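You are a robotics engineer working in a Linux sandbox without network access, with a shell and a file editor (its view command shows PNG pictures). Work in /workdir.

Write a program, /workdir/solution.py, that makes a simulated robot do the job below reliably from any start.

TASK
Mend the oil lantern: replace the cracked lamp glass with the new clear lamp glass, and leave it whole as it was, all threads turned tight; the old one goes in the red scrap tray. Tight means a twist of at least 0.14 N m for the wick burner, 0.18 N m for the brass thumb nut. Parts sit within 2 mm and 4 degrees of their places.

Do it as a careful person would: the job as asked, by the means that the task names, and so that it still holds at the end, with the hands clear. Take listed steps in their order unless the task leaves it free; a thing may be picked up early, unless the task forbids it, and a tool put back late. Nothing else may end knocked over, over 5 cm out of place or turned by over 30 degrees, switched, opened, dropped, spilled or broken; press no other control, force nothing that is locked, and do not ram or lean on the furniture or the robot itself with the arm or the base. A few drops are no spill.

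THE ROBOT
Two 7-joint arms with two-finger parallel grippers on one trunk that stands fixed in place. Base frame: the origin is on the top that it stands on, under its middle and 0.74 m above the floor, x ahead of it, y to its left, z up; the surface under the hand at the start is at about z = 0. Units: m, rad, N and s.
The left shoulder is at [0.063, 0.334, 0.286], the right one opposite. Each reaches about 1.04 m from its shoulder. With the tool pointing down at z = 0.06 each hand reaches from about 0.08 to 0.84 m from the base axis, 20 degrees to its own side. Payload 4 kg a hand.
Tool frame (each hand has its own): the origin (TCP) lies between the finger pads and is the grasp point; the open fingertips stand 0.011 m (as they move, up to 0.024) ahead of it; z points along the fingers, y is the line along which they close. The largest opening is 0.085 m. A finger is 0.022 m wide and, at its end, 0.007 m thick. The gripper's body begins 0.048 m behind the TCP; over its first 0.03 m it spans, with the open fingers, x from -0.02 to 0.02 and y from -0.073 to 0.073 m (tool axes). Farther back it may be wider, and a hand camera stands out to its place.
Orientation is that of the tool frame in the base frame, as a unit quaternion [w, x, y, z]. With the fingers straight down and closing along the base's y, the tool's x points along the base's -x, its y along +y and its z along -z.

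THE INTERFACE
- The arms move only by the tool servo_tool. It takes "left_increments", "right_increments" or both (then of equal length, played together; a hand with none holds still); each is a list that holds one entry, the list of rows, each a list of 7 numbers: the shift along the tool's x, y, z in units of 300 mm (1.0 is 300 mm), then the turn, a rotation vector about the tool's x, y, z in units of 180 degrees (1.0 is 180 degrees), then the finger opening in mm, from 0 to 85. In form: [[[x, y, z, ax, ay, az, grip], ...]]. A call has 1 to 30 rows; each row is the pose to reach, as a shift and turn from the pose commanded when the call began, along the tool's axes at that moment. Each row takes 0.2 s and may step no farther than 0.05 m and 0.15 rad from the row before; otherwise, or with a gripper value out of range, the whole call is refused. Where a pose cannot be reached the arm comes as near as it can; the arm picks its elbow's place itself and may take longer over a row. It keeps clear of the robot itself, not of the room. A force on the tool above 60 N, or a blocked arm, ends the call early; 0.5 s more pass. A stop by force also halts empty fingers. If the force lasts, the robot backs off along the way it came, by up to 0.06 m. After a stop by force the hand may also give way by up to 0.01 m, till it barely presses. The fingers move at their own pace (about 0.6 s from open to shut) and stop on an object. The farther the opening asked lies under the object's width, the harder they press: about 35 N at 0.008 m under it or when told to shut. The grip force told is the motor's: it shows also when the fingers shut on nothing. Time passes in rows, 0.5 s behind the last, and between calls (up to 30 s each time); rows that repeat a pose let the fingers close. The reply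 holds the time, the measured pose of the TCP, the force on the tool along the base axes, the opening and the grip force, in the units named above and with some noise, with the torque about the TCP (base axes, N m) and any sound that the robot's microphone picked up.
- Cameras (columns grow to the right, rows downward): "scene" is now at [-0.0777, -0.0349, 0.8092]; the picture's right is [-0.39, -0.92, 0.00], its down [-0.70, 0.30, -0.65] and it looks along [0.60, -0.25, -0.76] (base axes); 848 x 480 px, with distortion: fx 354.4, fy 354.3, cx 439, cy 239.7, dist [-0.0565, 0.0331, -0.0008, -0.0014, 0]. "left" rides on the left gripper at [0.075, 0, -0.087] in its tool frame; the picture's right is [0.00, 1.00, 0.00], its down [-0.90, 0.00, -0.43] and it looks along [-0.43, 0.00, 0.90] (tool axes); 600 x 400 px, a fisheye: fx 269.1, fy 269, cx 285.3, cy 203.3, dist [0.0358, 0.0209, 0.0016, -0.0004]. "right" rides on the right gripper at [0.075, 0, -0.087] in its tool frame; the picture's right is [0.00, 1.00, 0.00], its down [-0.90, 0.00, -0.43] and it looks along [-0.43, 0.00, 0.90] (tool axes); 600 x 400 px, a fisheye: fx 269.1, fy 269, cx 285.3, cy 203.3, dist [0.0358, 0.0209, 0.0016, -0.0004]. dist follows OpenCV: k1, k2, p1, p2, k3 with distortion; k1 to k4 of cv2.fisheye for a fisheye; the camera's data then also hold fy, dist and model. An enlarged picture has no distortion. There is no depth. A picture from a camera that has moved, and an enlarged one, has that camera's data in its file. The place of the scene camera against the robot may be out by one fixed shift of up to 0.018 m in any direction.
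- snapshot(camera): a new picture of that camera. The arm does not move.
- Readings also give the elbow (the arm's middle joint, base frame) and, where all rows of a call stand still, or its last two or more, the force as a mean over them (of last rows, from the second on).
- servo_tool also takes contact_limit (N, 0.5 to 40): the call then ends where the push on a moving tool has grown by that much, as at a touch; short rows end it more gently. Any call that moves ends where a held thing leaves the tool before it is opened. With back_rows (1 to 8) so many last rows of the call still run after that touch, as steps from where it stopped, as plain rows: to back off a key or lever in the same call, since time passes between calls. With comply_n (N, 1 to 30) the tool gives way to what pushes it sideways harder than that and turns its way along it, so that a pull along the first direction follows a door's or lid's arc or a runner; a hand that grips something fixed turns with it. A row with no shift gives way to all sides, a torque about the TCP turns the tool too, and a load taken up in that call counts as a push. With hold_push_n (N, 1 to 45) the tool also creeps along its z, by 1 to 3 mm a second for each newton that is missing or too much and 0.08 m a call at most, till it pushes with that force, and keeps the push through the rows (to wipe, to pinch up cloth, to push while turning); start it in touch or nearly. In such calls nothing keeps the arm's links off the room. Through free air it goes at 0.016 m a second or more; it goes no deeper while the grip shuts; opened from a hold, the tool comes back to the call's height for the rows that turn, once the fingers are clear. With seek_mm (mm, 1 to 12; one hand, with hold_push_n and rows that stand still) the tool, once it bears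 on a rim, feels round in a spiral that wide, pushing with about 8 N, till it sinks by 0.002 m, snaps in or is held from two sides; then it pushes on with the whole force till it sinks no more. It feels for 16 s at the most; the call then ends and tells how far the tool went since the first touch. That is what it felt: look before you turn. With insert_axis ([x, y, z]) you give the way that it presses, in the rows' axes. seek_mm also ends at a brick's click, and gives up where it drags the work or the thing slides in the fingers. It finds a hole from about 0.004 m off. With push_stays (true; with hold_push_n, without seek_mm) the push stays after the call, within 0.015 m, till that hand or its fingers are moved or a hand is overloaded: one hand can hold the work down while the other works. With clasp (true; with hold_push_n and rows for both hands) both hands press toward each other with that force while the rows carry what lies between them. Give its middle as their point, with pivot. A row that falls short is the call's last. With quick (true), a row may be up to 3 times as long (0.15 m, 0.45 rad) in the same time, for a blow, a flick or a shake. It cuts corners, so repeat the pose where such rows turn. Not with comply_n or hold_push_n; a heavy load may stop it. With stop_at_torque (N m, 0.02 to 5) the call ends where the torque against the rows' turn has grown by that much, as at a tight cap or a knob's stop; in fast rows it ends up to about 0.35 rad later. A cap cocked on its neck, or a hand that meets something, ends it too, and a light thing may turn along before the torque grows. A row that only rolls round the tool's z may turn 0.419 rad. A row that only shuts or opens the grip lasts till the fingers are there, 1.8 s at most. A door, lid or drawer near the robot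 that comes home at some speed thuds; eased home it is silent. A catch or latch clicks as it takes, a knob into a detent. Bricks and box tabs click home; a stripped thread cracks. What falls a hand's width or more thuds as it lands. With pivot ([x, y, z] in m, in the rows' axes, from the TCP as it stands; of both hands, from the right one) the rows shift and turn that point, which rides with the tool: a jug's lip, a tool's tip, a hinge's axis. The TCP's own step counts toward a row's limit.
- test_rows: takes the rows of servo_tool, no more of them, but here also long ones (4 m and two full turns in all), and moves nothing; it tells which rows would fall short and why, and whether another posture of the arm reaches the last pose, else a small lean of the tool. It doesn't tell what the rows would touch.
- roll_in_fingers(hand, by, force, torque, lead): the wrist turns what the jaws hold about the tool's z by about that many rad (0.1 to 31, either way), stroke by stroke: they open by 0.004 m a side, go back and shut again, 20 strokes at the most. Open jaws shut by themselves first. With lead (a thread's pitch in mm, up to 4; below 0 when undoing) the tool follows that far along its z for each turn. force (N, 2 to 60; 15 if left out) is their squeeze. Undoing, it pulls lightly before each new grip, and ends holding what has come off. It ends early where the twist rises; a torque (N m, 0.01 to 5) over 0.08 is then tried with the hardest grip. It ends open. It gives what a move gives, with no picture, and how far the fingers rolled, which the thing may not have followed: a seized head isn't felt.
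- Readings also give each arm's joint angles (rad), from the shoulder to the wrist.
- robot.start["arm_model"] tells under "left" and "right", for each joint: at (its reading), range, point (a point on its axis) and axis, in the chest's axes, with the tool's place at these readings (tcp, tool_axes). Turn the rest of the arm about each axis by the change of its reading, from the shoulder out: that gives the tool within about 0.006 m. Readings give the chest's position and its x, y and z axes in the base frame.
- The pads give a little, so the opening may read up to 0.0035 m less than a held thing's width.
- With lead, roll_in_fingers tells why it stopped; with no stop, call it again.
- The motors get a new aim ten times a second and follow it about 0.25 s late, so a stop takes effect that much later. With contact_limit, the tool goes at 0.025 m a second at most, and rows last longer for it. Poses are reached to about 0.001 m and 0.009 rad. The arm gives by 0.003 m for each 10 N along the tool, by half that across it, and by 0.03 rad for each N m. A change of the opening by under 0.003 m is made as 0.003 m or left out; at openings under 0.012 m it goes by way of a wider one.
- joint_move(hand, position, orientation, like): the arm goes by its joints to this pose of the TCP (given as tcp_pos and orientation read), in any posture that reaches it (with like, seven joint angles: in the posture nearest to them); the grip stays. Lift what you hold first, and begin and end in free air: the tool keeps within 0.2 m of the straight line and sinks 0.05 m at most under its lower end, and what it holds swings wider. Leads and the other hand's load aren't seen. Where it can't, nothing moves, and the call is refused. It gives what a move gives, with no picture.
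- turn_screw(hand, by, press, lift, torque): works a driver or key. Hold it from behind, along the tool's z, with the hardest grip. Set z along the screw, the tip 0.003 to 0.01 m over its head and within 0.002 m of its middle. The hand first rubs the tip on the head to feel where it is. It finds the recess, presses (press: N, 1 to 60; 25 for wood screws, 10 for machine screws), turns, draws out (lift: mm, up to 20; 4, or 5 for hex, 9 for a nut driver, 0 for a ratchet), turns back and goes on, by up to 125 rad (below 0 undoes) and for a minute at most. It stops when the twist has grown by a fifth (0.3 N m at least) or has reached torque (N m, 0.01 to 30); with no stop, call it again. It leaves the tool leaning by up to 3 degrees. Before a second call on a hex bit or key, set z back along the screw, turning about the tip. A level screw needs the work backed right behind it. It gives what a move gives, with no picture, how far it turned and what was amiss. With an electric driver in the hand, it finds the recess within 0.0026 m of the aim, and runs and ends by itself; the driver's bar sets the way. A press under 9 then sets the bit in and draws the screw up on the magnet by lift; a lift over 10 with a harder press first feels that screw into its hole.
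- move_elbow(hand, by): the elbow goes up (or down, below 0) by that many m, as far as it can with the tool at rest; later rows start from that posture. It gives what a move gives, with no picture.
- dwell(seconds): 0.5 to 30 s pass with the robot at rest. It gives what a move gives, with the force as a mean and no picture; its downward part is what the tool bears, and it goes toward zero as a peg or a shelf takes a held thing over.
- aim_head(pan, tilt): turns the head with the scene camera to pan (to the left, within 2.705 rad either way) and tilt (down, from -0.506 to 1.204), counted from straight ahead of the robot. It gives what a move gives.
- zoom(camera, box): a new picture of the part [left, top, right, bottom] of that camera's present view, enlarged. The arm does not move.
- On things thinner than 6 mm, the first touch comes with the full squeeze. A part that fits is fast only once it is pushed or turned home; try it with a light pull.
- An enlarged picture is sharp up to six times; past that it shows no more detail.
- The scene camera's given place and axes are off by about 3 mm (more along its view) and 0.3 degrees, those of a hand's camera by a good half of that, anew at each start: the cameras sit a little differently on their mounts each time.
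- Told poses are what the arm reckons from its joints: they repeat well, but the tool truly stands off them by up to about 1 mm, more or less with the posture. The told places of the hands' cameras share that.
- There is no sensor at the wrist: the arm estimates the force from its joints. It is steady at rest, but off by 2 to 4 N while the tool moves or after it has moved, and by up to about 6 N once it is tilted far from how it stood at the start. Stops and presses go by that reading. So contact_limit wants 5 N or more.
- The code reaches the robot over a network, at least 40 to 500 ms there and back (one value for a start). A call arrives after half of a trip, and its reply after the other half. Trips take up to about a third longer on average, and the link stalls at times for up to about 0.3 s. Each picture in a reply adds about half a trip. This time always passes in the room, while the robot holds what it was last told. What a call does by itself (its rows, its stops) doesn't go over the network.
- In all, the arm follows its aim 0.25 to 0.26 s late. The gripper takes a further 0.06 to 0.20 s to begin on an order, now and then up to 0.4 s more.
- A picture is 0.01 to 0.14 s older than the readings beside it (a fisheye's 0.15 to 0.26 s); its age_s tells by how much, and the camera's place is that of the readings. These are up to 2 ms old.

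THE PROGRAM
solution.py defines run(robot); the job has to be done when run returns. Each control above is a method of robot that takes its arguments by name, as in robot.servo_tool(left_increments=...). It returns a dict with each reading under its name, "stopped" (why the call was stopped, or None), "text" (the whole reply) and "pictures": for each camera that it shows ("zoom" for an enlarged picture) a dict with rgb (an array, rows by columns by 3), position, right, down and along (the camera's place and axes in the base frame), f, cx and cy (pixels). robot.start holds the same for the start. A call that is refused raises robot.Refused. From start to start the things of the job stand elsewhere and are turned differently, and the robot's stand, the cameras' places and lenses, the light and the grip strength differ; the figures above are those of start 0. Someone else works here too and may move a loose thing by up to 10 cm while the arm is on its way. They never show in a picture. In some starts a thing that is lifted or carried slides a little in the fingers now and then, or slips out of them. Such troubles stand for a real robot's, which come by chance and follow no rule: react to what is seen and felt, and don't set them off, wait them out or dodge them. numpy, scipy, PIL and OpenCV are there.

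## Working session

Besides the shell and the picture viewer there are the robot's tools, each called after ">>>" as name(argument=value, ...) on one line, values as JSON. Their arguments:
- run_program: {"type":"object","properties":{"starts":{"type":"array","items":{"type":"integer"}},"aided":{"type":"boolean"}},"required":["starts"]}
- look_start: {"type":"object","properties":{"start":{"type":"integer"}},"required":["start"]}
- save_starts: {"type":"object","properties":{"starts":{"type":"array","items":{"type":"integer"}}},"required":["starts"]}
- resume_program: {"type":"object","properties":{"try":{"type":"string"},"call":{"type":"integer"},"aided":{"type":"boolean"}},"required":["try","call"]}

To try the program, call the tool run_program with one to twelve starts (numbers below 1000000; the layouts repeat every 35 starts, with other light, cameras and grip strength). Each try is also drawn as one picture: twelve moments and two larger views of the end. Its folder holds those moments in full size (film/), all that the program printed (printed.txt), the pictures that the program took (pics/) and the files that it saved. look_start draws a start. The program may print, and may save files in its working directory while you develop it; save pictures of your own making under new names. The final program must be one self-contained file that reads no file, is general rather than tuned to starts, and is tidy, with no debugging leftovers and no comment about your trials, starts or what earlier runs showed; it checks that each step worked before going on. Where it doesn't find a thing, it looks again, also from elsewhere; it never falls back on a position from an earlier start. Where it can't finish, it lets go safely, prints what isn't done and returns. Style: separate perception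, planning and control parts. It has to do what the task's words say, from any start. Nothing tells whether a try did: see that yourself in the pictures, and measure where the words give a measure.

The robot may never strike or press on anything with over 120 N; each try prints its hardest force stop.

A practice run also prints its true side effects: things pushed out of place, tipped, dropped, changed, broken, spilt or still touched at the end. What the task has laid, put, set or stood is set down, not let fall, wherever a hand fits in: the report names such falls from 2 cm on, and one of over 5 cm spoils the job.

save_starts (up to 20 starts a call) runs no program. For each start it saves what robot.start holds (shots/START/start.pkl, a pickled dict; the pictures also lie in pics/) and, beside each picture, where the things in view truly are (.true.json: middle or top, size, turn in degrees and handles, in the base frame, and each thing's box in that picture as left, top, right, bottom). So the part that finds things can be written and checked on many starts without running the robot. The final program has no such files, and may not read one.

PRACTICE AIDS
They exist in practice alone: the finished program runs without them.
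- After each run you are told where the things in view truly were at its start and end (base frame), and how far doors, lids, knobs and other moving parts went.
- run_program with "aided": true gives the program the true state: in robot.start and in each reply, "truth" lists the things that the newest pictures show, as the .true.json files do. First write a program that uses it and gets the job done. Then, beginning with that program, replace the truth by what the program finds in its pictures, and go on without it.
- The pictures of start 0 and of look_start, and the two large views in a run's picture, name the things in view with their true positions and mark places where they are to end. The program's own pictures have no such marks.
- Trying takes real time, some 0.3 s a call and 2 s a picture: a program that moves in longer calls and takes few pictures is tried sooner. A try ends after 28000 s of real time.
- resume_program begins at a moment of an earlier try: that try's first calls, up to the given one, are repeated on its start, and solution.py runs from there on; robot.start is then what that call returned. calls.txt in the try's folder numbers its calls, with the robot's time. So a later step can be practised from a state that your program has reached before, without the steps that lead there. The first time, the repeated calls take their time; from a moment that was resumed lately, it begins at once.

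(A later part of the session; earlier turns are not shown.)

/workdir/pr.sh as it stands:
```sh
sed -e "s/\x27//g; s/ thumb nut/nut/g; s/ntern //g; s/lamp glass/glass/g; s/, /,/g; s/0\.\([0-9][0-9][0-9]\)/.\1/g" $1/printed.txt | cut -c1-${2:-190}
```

```bash
cd /workdir; sh pr.sh runs/012_start1 250 | sed 's/(nut,\[0.57,-.379,.018\],-169.0,0),//; s/right joints allow a turn about the tools z of//; s/ el 0.* j7 [-.0-9]*//' | cut -c1-220
```

```text
L0       t 413.4 w 4 p [ 592.6 -212.6   64.5] yaw 275.0 F [1.5,-2.2,-2.4] M [-0.52,0.04,-0.19] o 0.0 g 33.9 
  truth: [(glass,[.556,-.275,.081],18.0,0),(hood,[.555,-.275,.149],130.0,0),(ick burner,[.556,-.275,.052],130.0,0),(nut,[0.45,-.244,.018],-170.0,0),(glass,[.708,-.382,.049],135.0,0),(tank,[.556,-.275,.071],130.0,0)]
Lover    t 415.8 w 9 p [ 592.8 -229.8   66.6] yaw 275.1 F [0.8,-0.3,0.0] M [-0.13,0.03,-0.09] o 0.0 g 33.8 
Ltouch   t 417.5 w 15 p [ 592.5 -230.2   58.7] yaw 274.9 F [0.5,1.5,-0.1] M [-0.49,0.14,-0.05] o 0.0 g 31.7 stopped in row 4 (left hand): the force on the tool changed by as much
Lpress   t 419.0 w 23 p [ 592.4 -230.6   58.6] yaw 275.0 F [-0.6,2.3,2.8] M [-0.46,0.18,-0.07] o 0.0 g 31.5 
   deviation left [0.3 0.6 6. ]
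  >> None | ["left joints allow a turn about the tools z of: [5.76,-1.92]"]
Lpress   t 420.4 w 28 p [ 592.8 -230.6   58.7] yaw 274.9 F [-1.8,5.3,7.3] M [-0.45,0.09,-0.08] o 0.0 g 31.7 
   deviation left [0.5 0.4 8.9]
  >> None | ["left joints allow a turn about the tools z of: [5.76,-2.094]"]
Lpress   t 421.8 w 33 p [ 593.  -231.3   58.6] yaw 274.8 F [-3.0,6.1,10.0] M [-0.57,0.09,-0.07] o 0.0 g 31.6 
  truth: [(nut,[0.45,-.244,.018],-170.0,0),(tank,[.556,-.275,.071],130.0,0)]
nut      t 433.8 w 93 p [ 448.3 -243.6   34. ] yaw 135.0 F [0.9,-0.1,1.5] M [0.18,0.05,0.08] o .0248 g 37.2 
  truth: [(glass,[.556,-.275,.081],18.0,0),(hood,[.555,-.275,.149],130.0,0),(ick burner,[.556,-.275,.052],130.0,0),(nut,[.526,-.238,.195],-170.0,0),(glass,[.708,-.382,.049],135.0,0),(tank,[.556,-.275,.071],130.0,0)]
L        t 436.9 w 110 p [ 593.9 -232.4   58.8] yaw 274.6 F [-0.5,3.4,9.1] M [-0.64,0.03,-0.09] o 0.0 g 32.2 
n0       t 447.3 w 175 p [ 526.7 -239.   175.8] yaw 225.2 F [-0.1,1.9,1.6] M [-0.18,0.0,0.14] o .0248 g 37.1 stopped in row 3 (right hand): the force on the tool changed by as muc
  truth: [(nut,[.528,-.238,0.16],-79.0,0),(tank,[.556,-.275,.071],130.0,0)]
  >> stopped in row 3 (right hand): it sank and bears again,or is held from two sides; the commanded pose is now the measured one | [": [4.538,-3.491]",the right tool went since the first touch: [-.0041,.
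seek     t 454.0 w 212 p [ 522.8 -239.   168.6] yaw 225.0 F [1.6,0.7,1.6] M [-0.29,0.17,0.24] o .0248 g 36.9 stopped in row 3 (right hand): it sank and bears again,or is held fro
  truth: [(nut,[.524,-.238,.153],-79.0,0),(tank,[.555,-.275,.071],130.0,0)]
n1       t 458.9 w 242 p [ 526.2 -235.2  176. ] yaw 225.0 F [0.3,0.3,1.5] M [-0.04,-0.06,0.13] o .0248 g 37.4 stopped in row 3 (right hand): the force on the tool changed by as muc
  truth: [(nut,[.527,-.234,0.16],-79.0,1),(tank,[.551,-.274,.071],128.0,0)]
  >> stopped in row 3 (right hand): it sank and bears again,or is held from two sides; the commanded pose is now the measured one | [": [4.538,-3.491]",the right tool went since the first touch: [-.0069,-
seek     t 468.9 w 286 p [ 519.6 -236.4  167.9] yaw 224.8 F [0.9,1.1,1.7] M [-0.15,0.1,0.04] o .0248 g 37.0 stopped in row 3 (right hand): it sank and bears again,or is held fro
  truth: [(nut,[.521,-.235,.153],-80.0,0),(tank,[0.55,-.274,.071],128.0,0)]
n2       t 476.8 w 327 p [ 524.  -235.9  175.3] yaw 225.2 F [-1.5,1.6,0.6] M [-0.24,-0.25,0.13] o .0248 g 37.1 stopped in row 4 (right hand): the force on the tool changed by as muc
  truth: [(nut,[.525,-.235,0.16],-79.0,2),(tank,[.548,-.275,.071],127.0,0)]
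  >> None | [": [4.538,-3.491]"]
seek     t 480.0 w 344 p [ 524.7 -235.9  175.2] yaw 225.2 F [-2.4,2.2,9.0] M [-0.19,-0.14,0.13] o .0248 g 37.3 
  truth: [(nut,[.525,-.235,0.16],-79.0,2),(tank,[.548,-.275,.071],127.0,0)]
  truth: [(glass,[.547,-.274,.081],15.0,0),(hood,[.548,-.274,.149],128.0,0),(ick burner,[.548,-.275,.052],127.0,0),(nut,[0.65,-0.31,.019],52.0,172),(glass,[.708,-.383,.049],135.0,0),(tank,[.548,-.275,.071],127.0,0)]
  truth: [(nut,[0.65,-.314,.018],64.0,180),(tank,[.548,-.275,.071],127.0,0)]
   deviation right [-0.3 -1.2 -4.8]
  >> None | [": [5.934,-2.094]"]
   deviation right [-.6111 -1.0331 -5.2   ]
  >> None | [": [5.934,-2.094]"]
0.61     t 494.1 w 408 p [ 518.3 -235.   167.6] yaw 80.2 F [0.2,1.4,0.6] M [-0.15,0.03,0.15] o .0145 g 0.0 
1.22     t 501.9 w 442 p [ 518.7 -235.7  167.1] yaw 80.1 F [-0.3,1.6,2.0] M [-0.28,-0.12,0.02] o .0145 g 0.0 
[.2781,-.034,.4919] [.969,1.045,1.595,1.672,-1.04,1.541,-1.04]
  truth: [(nut,[0.65,-.314,.018],64.0,180),(tank,[.548,-.275,.071],127.0,0)]
0.61     t 511.4 w 486 p [ 518.2 -234.7  166.2] yaw 80.2 F [1.1,1.0,0.7] M [-0.15,0.2,0.09] o .0145 g 0.1 
1.22     t 519.4 w 520 p [ 518.9 -235.   166.3] yaw 80.0 F [0.0,1.4,1.8] M [-0.17,0.04,0.14] o .0145 g 0.0 
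1.83     t 527.3 w 551 p [ 518.7 -235.6  165.4] yaw 79.9 F [-0.4,2.1,0.7] M [-0.27,0.0,0.13] o .0145 g 0.0 
2.44     t 535.5 w 571 p [ 518.8 -234.9  164.8] yaw 80.2 F [-1.1,1.2,1.8] M [-0.26,-0.09,0.23] o .0145 g 0.1 
3.06     t 543.2 w 590 p [ 518.3 -234.7  164. ] yaw 80.2 F [0.6,2.0,1.6] M [-0.34,0.0,0.14] o .0145 g 0.0 
3.67     t 550.9 w 608 p [ 518.  -234.9  163. ] yaw 80.2 F [-0.9,-0.6,0.0] M [0.04,-0.09,0.04] o .0145 g 0.1 
4.28     t 559.1 w 626 p [ 518.4 -235.1  162.5] yaw 80.5 F [-0.4,0.2,2.2] M [-0.14,-0.16,0.11] o .0145 g 0.0 
[.2781,-.0351,.4921] [.967,1.045,1.583,1.681,-1.045,1.529,-1.03]
  truth: [(nut,[0.65,-.314,.018],64.0,180),(tank,[.548,-.275,.071],127.0,0)]
grip     t 570.8 w 666 p [ 517.9 -235.5  162.8] yaw 300.2 F [0.7,0.2,0.4] M [0.09,-0.08,0.01] o .0156 g 0.2 
tight    t 581.8 w 693 p [ 517.9 -236.8  163.3] yaw 99.8 F [0.6,1.3,0.0] M [-0.17,-0.05,0.07] o .0156 g 0.0 
  >> None | [": [2.443,-5.585]"]
  truth: [(nut,[0.65,-.314,.018],64.0,180),(tank,[.548,-.275,.071],127.0,0)]
grip     t 589.9 w 712 p [ 518.2 -235.9  163.2] yaw 300.0 F [0.3,0.7,0.5] M [-0.08,-0.07,-0.01] o .0156 g 0.0 
tight    t 597.7 w 729 p [ 518.  -236.2  163.1] yaw 185.6 F [-0.2,2.7,-0.1] M [-0.43,-0.16,0.14] o .0156 g 0.0 stopped in row 18 (right hand): the torque grew by the amount asked; t
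  >> stopped in row 18 (right hand): the torque grew by the amount asked; the commanded pose is now the measured one | [": [3.84,-4.189]",stopped in row 18 (right hand): the torque grew by the amount aske
  truth: [(nut,[0.65,-.314,.018],64.0,180),(tank,[.548,-.275,.071],127.0,0)]
dwell    t 599.5 w 733 p [ 518.  -236.2  163. ] yaw 185.7 F [-0.3,2.6,0.0] M [-0.42,-0.16,0.13] o .0156 g 0.1 
open     t 600.8 w 736 p [ 518.  -236.2  163. ] yaw 185.7 F [-0.2,2.6,-0.1] M [-0.42,-0.15,0.14] o .0363 g 0.0 
  truth: [(nut,[0.65,-.314,.018],64.0,180),(tank,[.548,-.275,.071],127.0,0)]
grip     t 609.0 w 754 p [ 518.6 -235.6  163.3] yaw 220.0 F [0.7,-1.0,1.3] M [0.22,-0.05,0.04] o .0156 g 0.1 
more     t 610.0 w 757 p [ 518.5 -235.9  163.1] yaw 215.0 F [0.0,1.2,1.7] M [-0.31,-0.1,0.22] o .0156 g 0.0 
more     t 611.1 w 759 p [ 518.6 -235.7  162.8] yaw 210.1 F [-0.1,1.9,1.9] M [-0.27,-0.03,-0.03] o .0156 g 0.0 
  truth: [(nut,[0.65,-.314,.018],64.0,180),(tank,[.548,-.275,.071],127.0,0)]
more     t 612.5 w 763 p [ 518.4 -235.5  162.7] yaw 204.8 F [-0.6,0.8,0.0] M [-0.05,-0.17,0.09] o .0156 g 0.0 
more     t 613.5 w 766 p [ 518.  -235.6  162.6] yaw 199.9 F [-2.1,0.0,1.1] M [0.05,-0.4,0.11] o .0156 g 0.0 
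  truth: [(nut,[0.65,-.314,.018],64.0,180),(tank,[.548,-.275,.071],127.0,0)]
more     t 614.9 w 770 p [ 518.6 -235.6  163.4] yaw 195.1 F [-0.2,-1.2,0.6] M [0.17,-0.11,0.09] o .0156 g 0.0 
more     t 615.8 w 772 p [ 518.6 -235.8  163.3] yaw 189.9 F [-1.3,0.1,-0.1] M [-0.05,-0.2,0.04] o .0156 g 0.1 
  truth: [(nut,[0.65,-.314,.018],64.0,180),(tank,[.548,-.275,.071],127.0,0)]
more     t 617.3 w 776 p [ 518.8 -235.5  162.3] yaw 185.0 F [-0.5,0.2,0.0] M [-0.16,-0.22,0.14] o .0156 g 0.0 
more     t 618.4 w 779 p [ 518.6 -236.   163.2] yaw 180.0 F [-0.5,-0.7,1.0] M [0.03,-0.17,0.07] o .0156 g 0.0 
  truth: [(nut,[0.65,-.314,.018],64.0,180),(tank,[.548,-.275,.071],127.0,0)]
more     t 619.8 w 783 p [ 518.5 -235.8  162.6] yaw 175.2 F [-0.1,-0.8,0.3] M [0.23,0.02,0.16] o .0156 g 0.1 
more     t 620.8 w 785 p [ 518.8 -235.8  163. ] yaw 170.2 F [-0.1,1.0,0.2] M [-0.17,-0.03,0.11] o .0156 g 0.0 
  truth: [(nut,[0.65,-.314,.018],64.0,180),(tank,[.548,-.275,.071],127.0,0)]
open     t 622.5 w 792 p [ 518.7 -235.8  163. ] yaw 169.8 F [-0.1,1.1,1.0] M [-0.22,0.0,0.15] o .0363 g 0.0 
  truth: [(nut,[0.65,-.314,.018],64.0,180),(tank,[.548,-.275,.071],127.0,0)]
grip     t 624.2 w 799 p [ 518.7 -235.7  162.9] yaw 169.8 F [-0.3,1.3,0.9] M [-0.26,-0.02,0.14] o .0156 g 0.0 
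undo     t 625.2 w 803 p [ 518.5 -235.7  163. ] yaw 174.0 F [0.4,0.5,0.9] M [-0.08,-0.17,0.06] o .0156 g 0.1 
undo     t 626.2 w 806 p [ 518.6 -235.7  163.1] yaw 177.9 F [0.2,0.4,0.9] M [0.0,-0.03,0.13] o .0156 g 0.0 
  truth: [(nut,[0.65,-.314,.018],64.0,180),(tank,[.548,-.275,.071],127.0,0)]
undo     t 627.6 w 813 p [ 518.7 -235.9  163. ] yaw 181.8 F [-1.5,0.2,0.5] M [-0.06,-0.3,0.0] o .0156 g 0.0 
undo     t 628.5 w 816 p [ 518.5 -235.8  163. ] yaw 186.1 F [-1.2,0.4,1.0] M [-0.18,-0.2,0.09] o .0156 g 0.1 
  truth: [(nut,[0.65,-.314,.018],64.0,180),(tank,[.548,-.275,.071],127.0,0)]
undo     t 630.0 w 820 p [ 518.5 -236.   163. ] yaw 190.0 F [-0.9,0.7,0.4] M [-0.23,-0.07,0.16] o .0156 g 0.1 
undo     t 631.0 w 823 p [ 518.6 -236.1  163. ] yaw 194.0 F [0.0,0.5,-0.7] M [-0.05,-0.04,-0.05] o .0156 g 0.0 
  truth: [(nut,[0.65,-.314,.018],64.0,180),(tank,[.548,-.275,.071],127.0,0)]
undo     t 632.5 w 828 p [ 518.7 -235.8  163.5] yaw 198.1 F [-1.1,2.2,0.5] M [-0.31,-0.21,0.06] o .0156 g 0.1 
undo     t 633.5 w 831 p [ 518.6 -235.7  162.3] yaw 202.1 F [-0.9,1.3,0.3] M [-0.31,-0.12,0.1] o .0156 g 0.1 
  truth: [(nut,[0.65,-.314,.018],64.0,180),(tank,[.548,-.275,.071],127.0,0)]
undo     t 634.9 w 835 p [ 518.6 -236.   163. ] yaw 205.8 F [-0.1,2.3,0.1] M [-0.41,-0.02,0.16] o .0156 g 0.1 
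undo     t 635.9 w 837 p [ 518.7 -235.9  163.2] yaw 209.9 F [0.1,1.7,1.5] M [-0.37,-0.07,0.08] o .0156 g 0.0 
  truth: [(nut,[0.65,-.314,.018],64.0,180),(tank,[.548,-.275,.071],127.0,0)]
open     t 637.7 w 842 p [ 518.7 -236.   162.9] yaw 209.8 F [0.1,1.5,1.4] M [-0.36,-0.07,0.08] o .0363 g 0.1 
roll     t 641.3 w 854 p [ 518.4 -235.8  165.8] yaw 189.9 F [0.8,1.2,1.1] M [-0.18,0.13,0.12] o 0.0 g 34.0 the grip shut on nothing
  >> the grip shut on nothing | [fingers rolled: 0.0,strokes: 0,stopped: the grip shut on nothing]
  truth: [(nut,[0.65,-.314,.018],64.0,180),(tank,[.547,-.275,.071],127.0,0)]
grip     t 644.4 w 865 p [ 518.5 -235.7  165.7] yaw 189.9 F [0.9,1.0,0.5] M [-0.21,0.15,0.09] o .0147 g 0.1 
undo     t 645.4 w 868 p [ 518.4 -235.8  165.8] yaw 194.1 F [0.6,0.6,0.5] M [-0.12,-0.01,0.12] o .0147 g 0.0 
undo     t 646.5 w 870 p [ 518.4 -235.9  165.8] yaw 197.9 F [0.0,0.1,0.1] M [-0.15,-0.07,0.14] o .0147 g 0.0 
undo     t 647.5 w 872 p [ 518.6 -235.8  165.9] yaw 202.0 F [-1.6,-0.1,0.4] M [0.01,-0.24,0.17] o .0147 g 0.0 
undo     t 648.5 w 875 p [ 518.4 -235.7  165.8] yaw 205.9 F [0.0,0.4,1.1] M [-0.05,-0.09,0.19] o .0147 g 0.0 
undo     t 649.6 w 877 p [ 518.3 -235.7  165.8] yaw 210.0 F [1.0,1.1,1.9] M [-0.19,0.19,0.15] o .0147 g 0.0 
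undo     t 650.5 w 880 p [ 518.5 -235.6  165.9] yaw 213.9 F [-0.8,1.0,0.8] M [-0.13,-0.15,0.08] o .0147 g 0.2 
undo     t 651.5 w 882 p [ 518.5 -235.6  165.9] yaw 217.9 F [-1.7,0.9,-0.4] M [-0.17,-0.38,-0.02] o .0147 g 0.1 
undo     t 652.5 w 886 p [ 518.2 -235.7  165.6] yaw 221.8 F [0.1,0.5,0.4] M [-0.08,-0.03,0.14] o .0147 g 0.0 
  truth: [(nut,[0.65,-.314,.018],64.0,180),(tank,[.547,-.275,.071],127.0,0)]
L        t 654.4 w 891 p [ 593.9 -232.4   58.8] yaw 274.6 F [-0.1,-1.9,0.4] M [-0.05,-0.14,0.23] o 0.0 g 33.8 
   deviation left [ 0.8 -0.6  8.7]
  >> None | ["left joints allow a turn about the tools z of: [5.76,-1.92]"]
L        t 655.5 w 893 p [ 593.3 -232.3   78.4] yaw 274.6 F [-0.6,-1.5,0.9] M [-0.02,-0.13,0.01] o 0.0 g 33.8 
   deviation left [.4673 .7758 8.2708]
  >> None | ["left joints allow a turn about the tools z of: [5.934,-1.92]"]
L        t 657.5 w 898 p [ 584.4 -133.   206.8] yaw 274.6 F [0.5,-1.7,-0.4] M [-0.23,-0.1,-0.19] o 0.0 g 33.9 
  >> None | ["left joints allow a turn about the tools z of: [5.934,-1.92]"]
```

```bash
cd /workdir; ls; wc -l dev/*; cat dev/lib.py
```

```text
__pycache__
dev
k1.py
mont.py
pics
pr.sh
rect.py
runs
shots
solution.py
start0
t1.py
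tab.py
v
   25 dev/e1.py
  111 dev/e2.py
   92 dev/e3.py
  183 dev/lib.py
  411 total
import numpy as np, cv2, pickle
from scipy.spatial.transform import Rotation as Rot

def quat_to_R(q): return Rot.from_quat([q[1],q[2],q[3],q[0]]).as_matrix()
def R_to_quat(R):
    x,y,z,w=Rot.from_matrix(R).as_quat(); return [float(w),float(x),float(y),float(z)]
def down(yaw, pitch=0.0):
    """yaw: heading (from the camera to the fingers); pitch leans the fingers toward the heading"""
    R0=np.array([[-1,0,0],[0,1,0],[0,0,-1.]])
    return Rot.from_euler('z',yaw).as_matrix()@Rot.from_euler('y',-pitch).as_matrix()@R0
class Arm:
    def __init__(s,robot,side,state):
        s.robot=robot; s.side=side; s.state=state; s.grip=85.
    @property
    def last(s): return s.state['last']
    @property
    def p(s): return np.array(s.last[s.side+'_tcp_pos'])
    @property
    def R(s): return quat_to_R(s.last[s.side+'_orientation'])
    def get(s,k): return s.last[s.side+'_'+k]
    def call(s,name,**kw):
        r=getattr(s.robot,name)(**kw)
        s.state['last']={**s.state['last'],**r}
        return r
    def rows(s,p,R,step=0.04,turn=0.13,grip=None,hold=0):
        p0,R0=s.p,s.R
        if R is None: R=R0
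        d=R0.T@(np.array(p)-p0); rv=Rot.from_matrix(R0.T@R).as_rotvec()
        n=int(max(1,np.ceil(np.linalg.norm(d)/step),np.ceil(np.linalg.norm(rv)/turn)))
        g=s.grip if grip is None else grip
        rows=[[*(d*k/n/0.3),*(rv*k/n/np.pi),g] for k in range(1,n+1)]
        rows+= [rows[-1]]*hold
        return [[float(x) for x in r] for r in rows]
    def move(s,p,R=None,step=0.04,turn=0.13,grip=None,hold=0,**kw):
        if grip is not None: s.grip=grip
        if R is None: R=s.R
        while True:
            rows=s.rows(p,R,step,turn,hold=hold)
            r=s.call('servo_tool',**{s.side+'_increments':[rows[:30]]},**kw)
            if r['stopped'] or len(rows)<=30: return r
    def fingers(s,g,n=1):
        s.grip=g
        return s.call('servo_tool',**{s.side+'_increments':[[[0,0,0,0,0,0,g]]*n]})
    def show(s,tag=''):
        print(tag,s.side,'t',s.last['time_s'],'p',s.p,'q',s.get('orientation'),'F',s.get('ft_force'),'M',s.get('moment'),'open',s.get('opening'),'gf',s.get('grip_force'),'J',s.get('joint angles'),'stop',s.last['stopped'])
    cp=None; cR=None
    def sync(s): s.cp,s.cR=s.p,s.R
    def play(s,poses,**kw):
        if s.cp is None: s.sync()
        rows=[[*(s.cR.T@(np.array(p)-s.cp)/0.3),*(Rot.from_matrix(s.cR.T@R).as_rotvec()/np.pi),g] for p,R,g in poses]
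        r=raw(s,rows,**kw); s.grip=poses[-1][2]
        if r['stopped'] or 'hold_push_n' in kw or 'comply_n' in kw: s.sync()
        elif 'out of reach' in r['text']: extra(r); s.sync()
        else:
            s.cp,s.cR=np.array(poses[-1][0],float),poses[-1][1]
            if np.linalg.norm(s.cp-s.p)>0.004: print('   deviation',s.side,(s.p-s.cp)*1000); extra(r)
        return r
    def go(s,p,R=None,step=0.04,turn=0.13,grip=None,hold=0,**kw):
        if s.cp is None: s.sync()
        if R is None: R=s.cR
        p=np.array(p,float); g=s.grip if grip is None else grip
        rv=Rot.from_matrix(s.cR.T@R).as_rotvec(); d=p-s.cp
        if np.linalg.norm(d)>0.0005 or np.linalg.norm(rv[:2])>0.002: turn=min(turn,0.14)
        n=int(max(1,np.ceil(np.linalg.norm(d)/step),np.ceil(np.linalg.norm(rv)/turn)))
        poses=[(s.cp+d*k/n,s.cR@Rot.from_rotvec(rv*k/n).as_matrix(),g) for k in range(1,n+1)]
        poses+=[poses[-1]]*hold
        for i in range(0,len(poses),30):
            r=s.play(poses[i:i+30],**kw)
            if r['stopped']: break
        return r
    def yaw(s): return np.degrees(np.arctan2(-s.cR[1,0],-s.cR[0,0]))%360
    def spin(s,y,per=23.5,dz=0,**kw):
        y0=s.yaw(); n=int(max(1,np.ceil(abs(y-y0)/per)))
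        poses=[(s.cp+[0,0,dz*k/n],s.cR@Rot.from_euler('z',-(y-y0)*k/n,degrees=True).as_matrix(),s.grip) for k in range(1,n+1)]
        for i in range(0,n,30):
            r=s.play(poses[i:i+30],**kw)
            if r['stopped']: break
        return r
    def settle(s,p,R,tol=0.0004,n=5):
        for k in range(n):
            s.go(p,R)
            e=s.p-s.cp; er=Rot.from_matrix(s.R@s.cR.T).as_rotvec()
            if np.linalg.norm(e)<tol and np.linalg.norm(er)<0.008: break
            g=0.8 if k==0 else 0.4
            s.cp=s.cp+g*e; s.cR=Rot.from_rotvec(g*er).as_matrix()@s.cR
    def brief(s,tag=''):
        R=s.R; yaw=np.degrees(np.arctan2(-R[1,0],-R[0,0]))%360
        print(f"{tag:8s} t {s.last['time_s']} w {time.time()-T0:.0f} p {np.round(s.p*1000,1)} yaw {yaw:.1f} F {s.get('ft_force')} M {s.get('moment')} o {s.get('opening')} g {s.get('grip_force')} el {s.get('elbow')[2]:.2f} j7 {s.get('joint angles')[6]}", (s.last['stopped'] or '')[:70])
import time; T0=time.time()
def arms(robot):
    st={'last':robot.start}
    return Arm(robot,'left',st),Arm(robot,'right',st)
def keep(name,pic):
    pickle.dump(pic,open(name+'.pkl','wb')); cv2.imwrite(name+'.png',pic['rgb'][:,:,::-1])

class Kin:
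    def __init__(s,start,side):
        m=start['arm_model'][side]
        s.at=np.array(m['at']); s.rng=np.array(m['range']); s.pt=np.array(m['point']); s.ax=np.array(m['axis'])
        s.ax/=np.linalg.norm(s.ax,axis=1)[:,None]
        s.tcp=np.array(m['tcp']); s.R0=np.array(m['tool_axes']).T
        s.cp=np.array(start['chest position']); s.cR=np.array(start['chest axes']).T
    def chain(s,q):
        R=s.cR.copy(); t=s.cp.copy(); P=[];A=[]
        for i in range(7):
            P.append(R@s.pt[i]+t); A.append(R@s.ax[i])
            Ri=Rot.from_rotvec(s.ax[i]*(q[i]-s.at[i])).as_matrix()
            t=t+R@(s.pt[i]-Ri@s.pt[i]); R=R@Ri
        return R@s.tcp+t,R@s.R0,np.array(P),np.array(A)
    def ik(s,p,R,q0,margin=0.05,it=150):
        q=np.array(q0,float)
        for _ in range(it):
            t,Rt,P,A=s.chain(q)
            e=np.r_[p-t,0.3*Rot.from_matrix(R@Rt.T).as_rotvec()]
            if np.linalg.norm(e)<2e-4: return q
            J=np.vstack([np.cross(A,t-P).T,0.3*A.T])
            dq=J.T@np.linalg.solve(J@J.T+1e-4*np.eye(6),e)
            dq*=min(1,0.3/np.abs(dq).max())
            q=np.clip(q+dq,s.rng[:,0]+margin,s.rng[:,1]-margin)
        return None

def pic_axes(pic): return np.array([pic['right'],pic['down'],pic['along']])
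def project(pic,P):
    c=(np.atleast_2d(P)-pic['position'])@pic_axes(pic).T
    x,y=c[:,0]/c[:,2],c[:,1]/c[:,2]
    if 'dist' in pic:
        k=pic['dist']
        if pic['model']=='fisheye':
            r=np.hypot(c[:,0],c[:,1])+1e-12; th=np.arctan2(r,c[:,2]); t2=th*th
            d=th*(1+t2*(k[0]+t2*(k[1]+t2*(k[2]+t2*k[3]))))
            x,y=d*c[:,0]/r,d*c[:,1]/r
        else:
            r2=x*x+y*y; g=1+r2*(k[0]+r2*(k[1]+r2*k[4]))
            x,y=x*g+2*k[2]*x*y+k[3]*(r2+2*x*x), y*g+k[2]*(r2+2*y*y)+2*k[3]*x*y
    return np.c_[pic['cx']+pic['f']*x,pic['cy']+pic.get('fy',pic['f'])*y]
def hand_cam(arm):
    c=dict(arm.robot.start['pictures'][arm.side]) if not hasattr(arm,'lens') else dict(arm.lens)
    R=arm.R; c['position']=arm.p+R@np.array([0.075,0,-0.087])
    c['right']=R@np.array([0,1.,0]); c['down']=R@np.array([-0.9029,0,-0.4299]); c['along']=R@np.array([-0.4299,0,0.9029])
    return c
def zoom_at(arm,P,radius,name=None):
    c=hand_cam(arm); P=np.array(P); uv=project(c,P)[0]; h=c['f']*radius/np.linalg.norm(P-c['position'])
    box=[max(0,uv[0]-h),max(0,uv[1]-h),min(600,uv[0]+h),min(400,uv[1]+h)]
    r=arm.call('zoom',camera=arm.side,box=[int(b) for b in box]); pic=r['pictures']['zoom']
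    if name: keep(name,pic)
    return pic
def truth(arm,names=('nut','hood','tank','glass'),cam='scene'):
    r=arm.call('snapshot',camera=cam)
    t=r.get('truth',[])
    if isinstance(t,dict): t=t.get('things',t)
    print('  truth:',[(x['name'][-10:],x.get('centre'),x['yaw'],x.get('tilt')) for x in t if any(n in x['name'] for n in names)])
    return t
def extra(r):
    std=('time_s','left_','right_','chest','head pan')
    print('  >>',r['stopped'],'|',[l for l in r['text'].split('\n') if not l.startswith(std)])
def aim(heading,dip,roll=0.0):
    """fingers along heading, dip under the horizontal; roll 0 has the camera on top"""
    z=np.array([np.cos(heading)*np.cos(dip),np.sin(heading)*np.cos(dip),-np.sin(dip)])
    x=np.array([np.cos(heading)*np.sin(dip),np.sin(heading)*np.sin(dip),np.cos(dip)])
    return np.c_[x,np.cross(z,x),z]@Rot.from_euler('z',roll).as_matrix()
def raw(arm,rows,**kw):
    return arm.call('servo_tool',**{arm.side+'_increments':[[[float(x) for x in r] for r in rows]]},**kw)
def rays(pic,uv):
    uv=np.atleast_2d(np.array(uv,float))
    if 'dist' in pic:
        K=np.array([[pic['f'],0,pic['cx']],[0,pic['fy'],pic['cy']],[0,0,1]])
        if pic['model']=='fisheye': n=cv2.fisheye.undistortPoints(uv[:,None],K,np.array(pic['dist'],float))[:,0]
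        else: n=cv2.undistortPoints(uv[:,None],K,np.array(pic['dist'],float))[:,0]
    else: n=(uv-[pic['cx'],pic['cy']])/pic['f']
    return np.c_[n,np.ones(len(n))]@pic_axes(pic)
def hit(pic,uv,z):
    d=rays(pic,uv); return pic['position']+d*((z-pic['position'][2])/d[:,2])[:,None]
def ortho(pic,C,z=0,ur=(-0.55,0.45),vr=(-0.45,0.3),ppm=800):
    u=np.array([.7071,-.7071,0]); v=np.array([.7071,.7071,0])
    U,V=np.meshgrid(np.arange(*ur,1/ppm),np.arange(vr[1],vr[0],-1/ppm))
    P=np.array([C[0],C[1],z])+U[...,None]*u+V[...,None]*v
    uv=project(pic,P.reshape(-1,3)).reshape(*U.shape,2).astype(np.float32)
    im=cv2.remap(pic['rgb'][:,:,::-1].copy(),uv[...,0],uv[...,1],cv2.INTER_LINEAR)
    for x in np.arange(-1,1,0.1):
        c=int(round((x-ur[0])*ppm)); r=int(round((vr[1]-x)*ppm))
        if 0<=c<im.shape[1]: im[::5,c]=(0,255,0); cv2.putText(im,f'{x:.1f}',(c,28),0,0.4,(0,0,255),1)
        if 0<=r<im.shape[0]: im[r,::5]=(0,255,0); cv2.putText(im,f'{x:.1f}',(0,r),0,0.4,(0,0,255),1)
    return im
```

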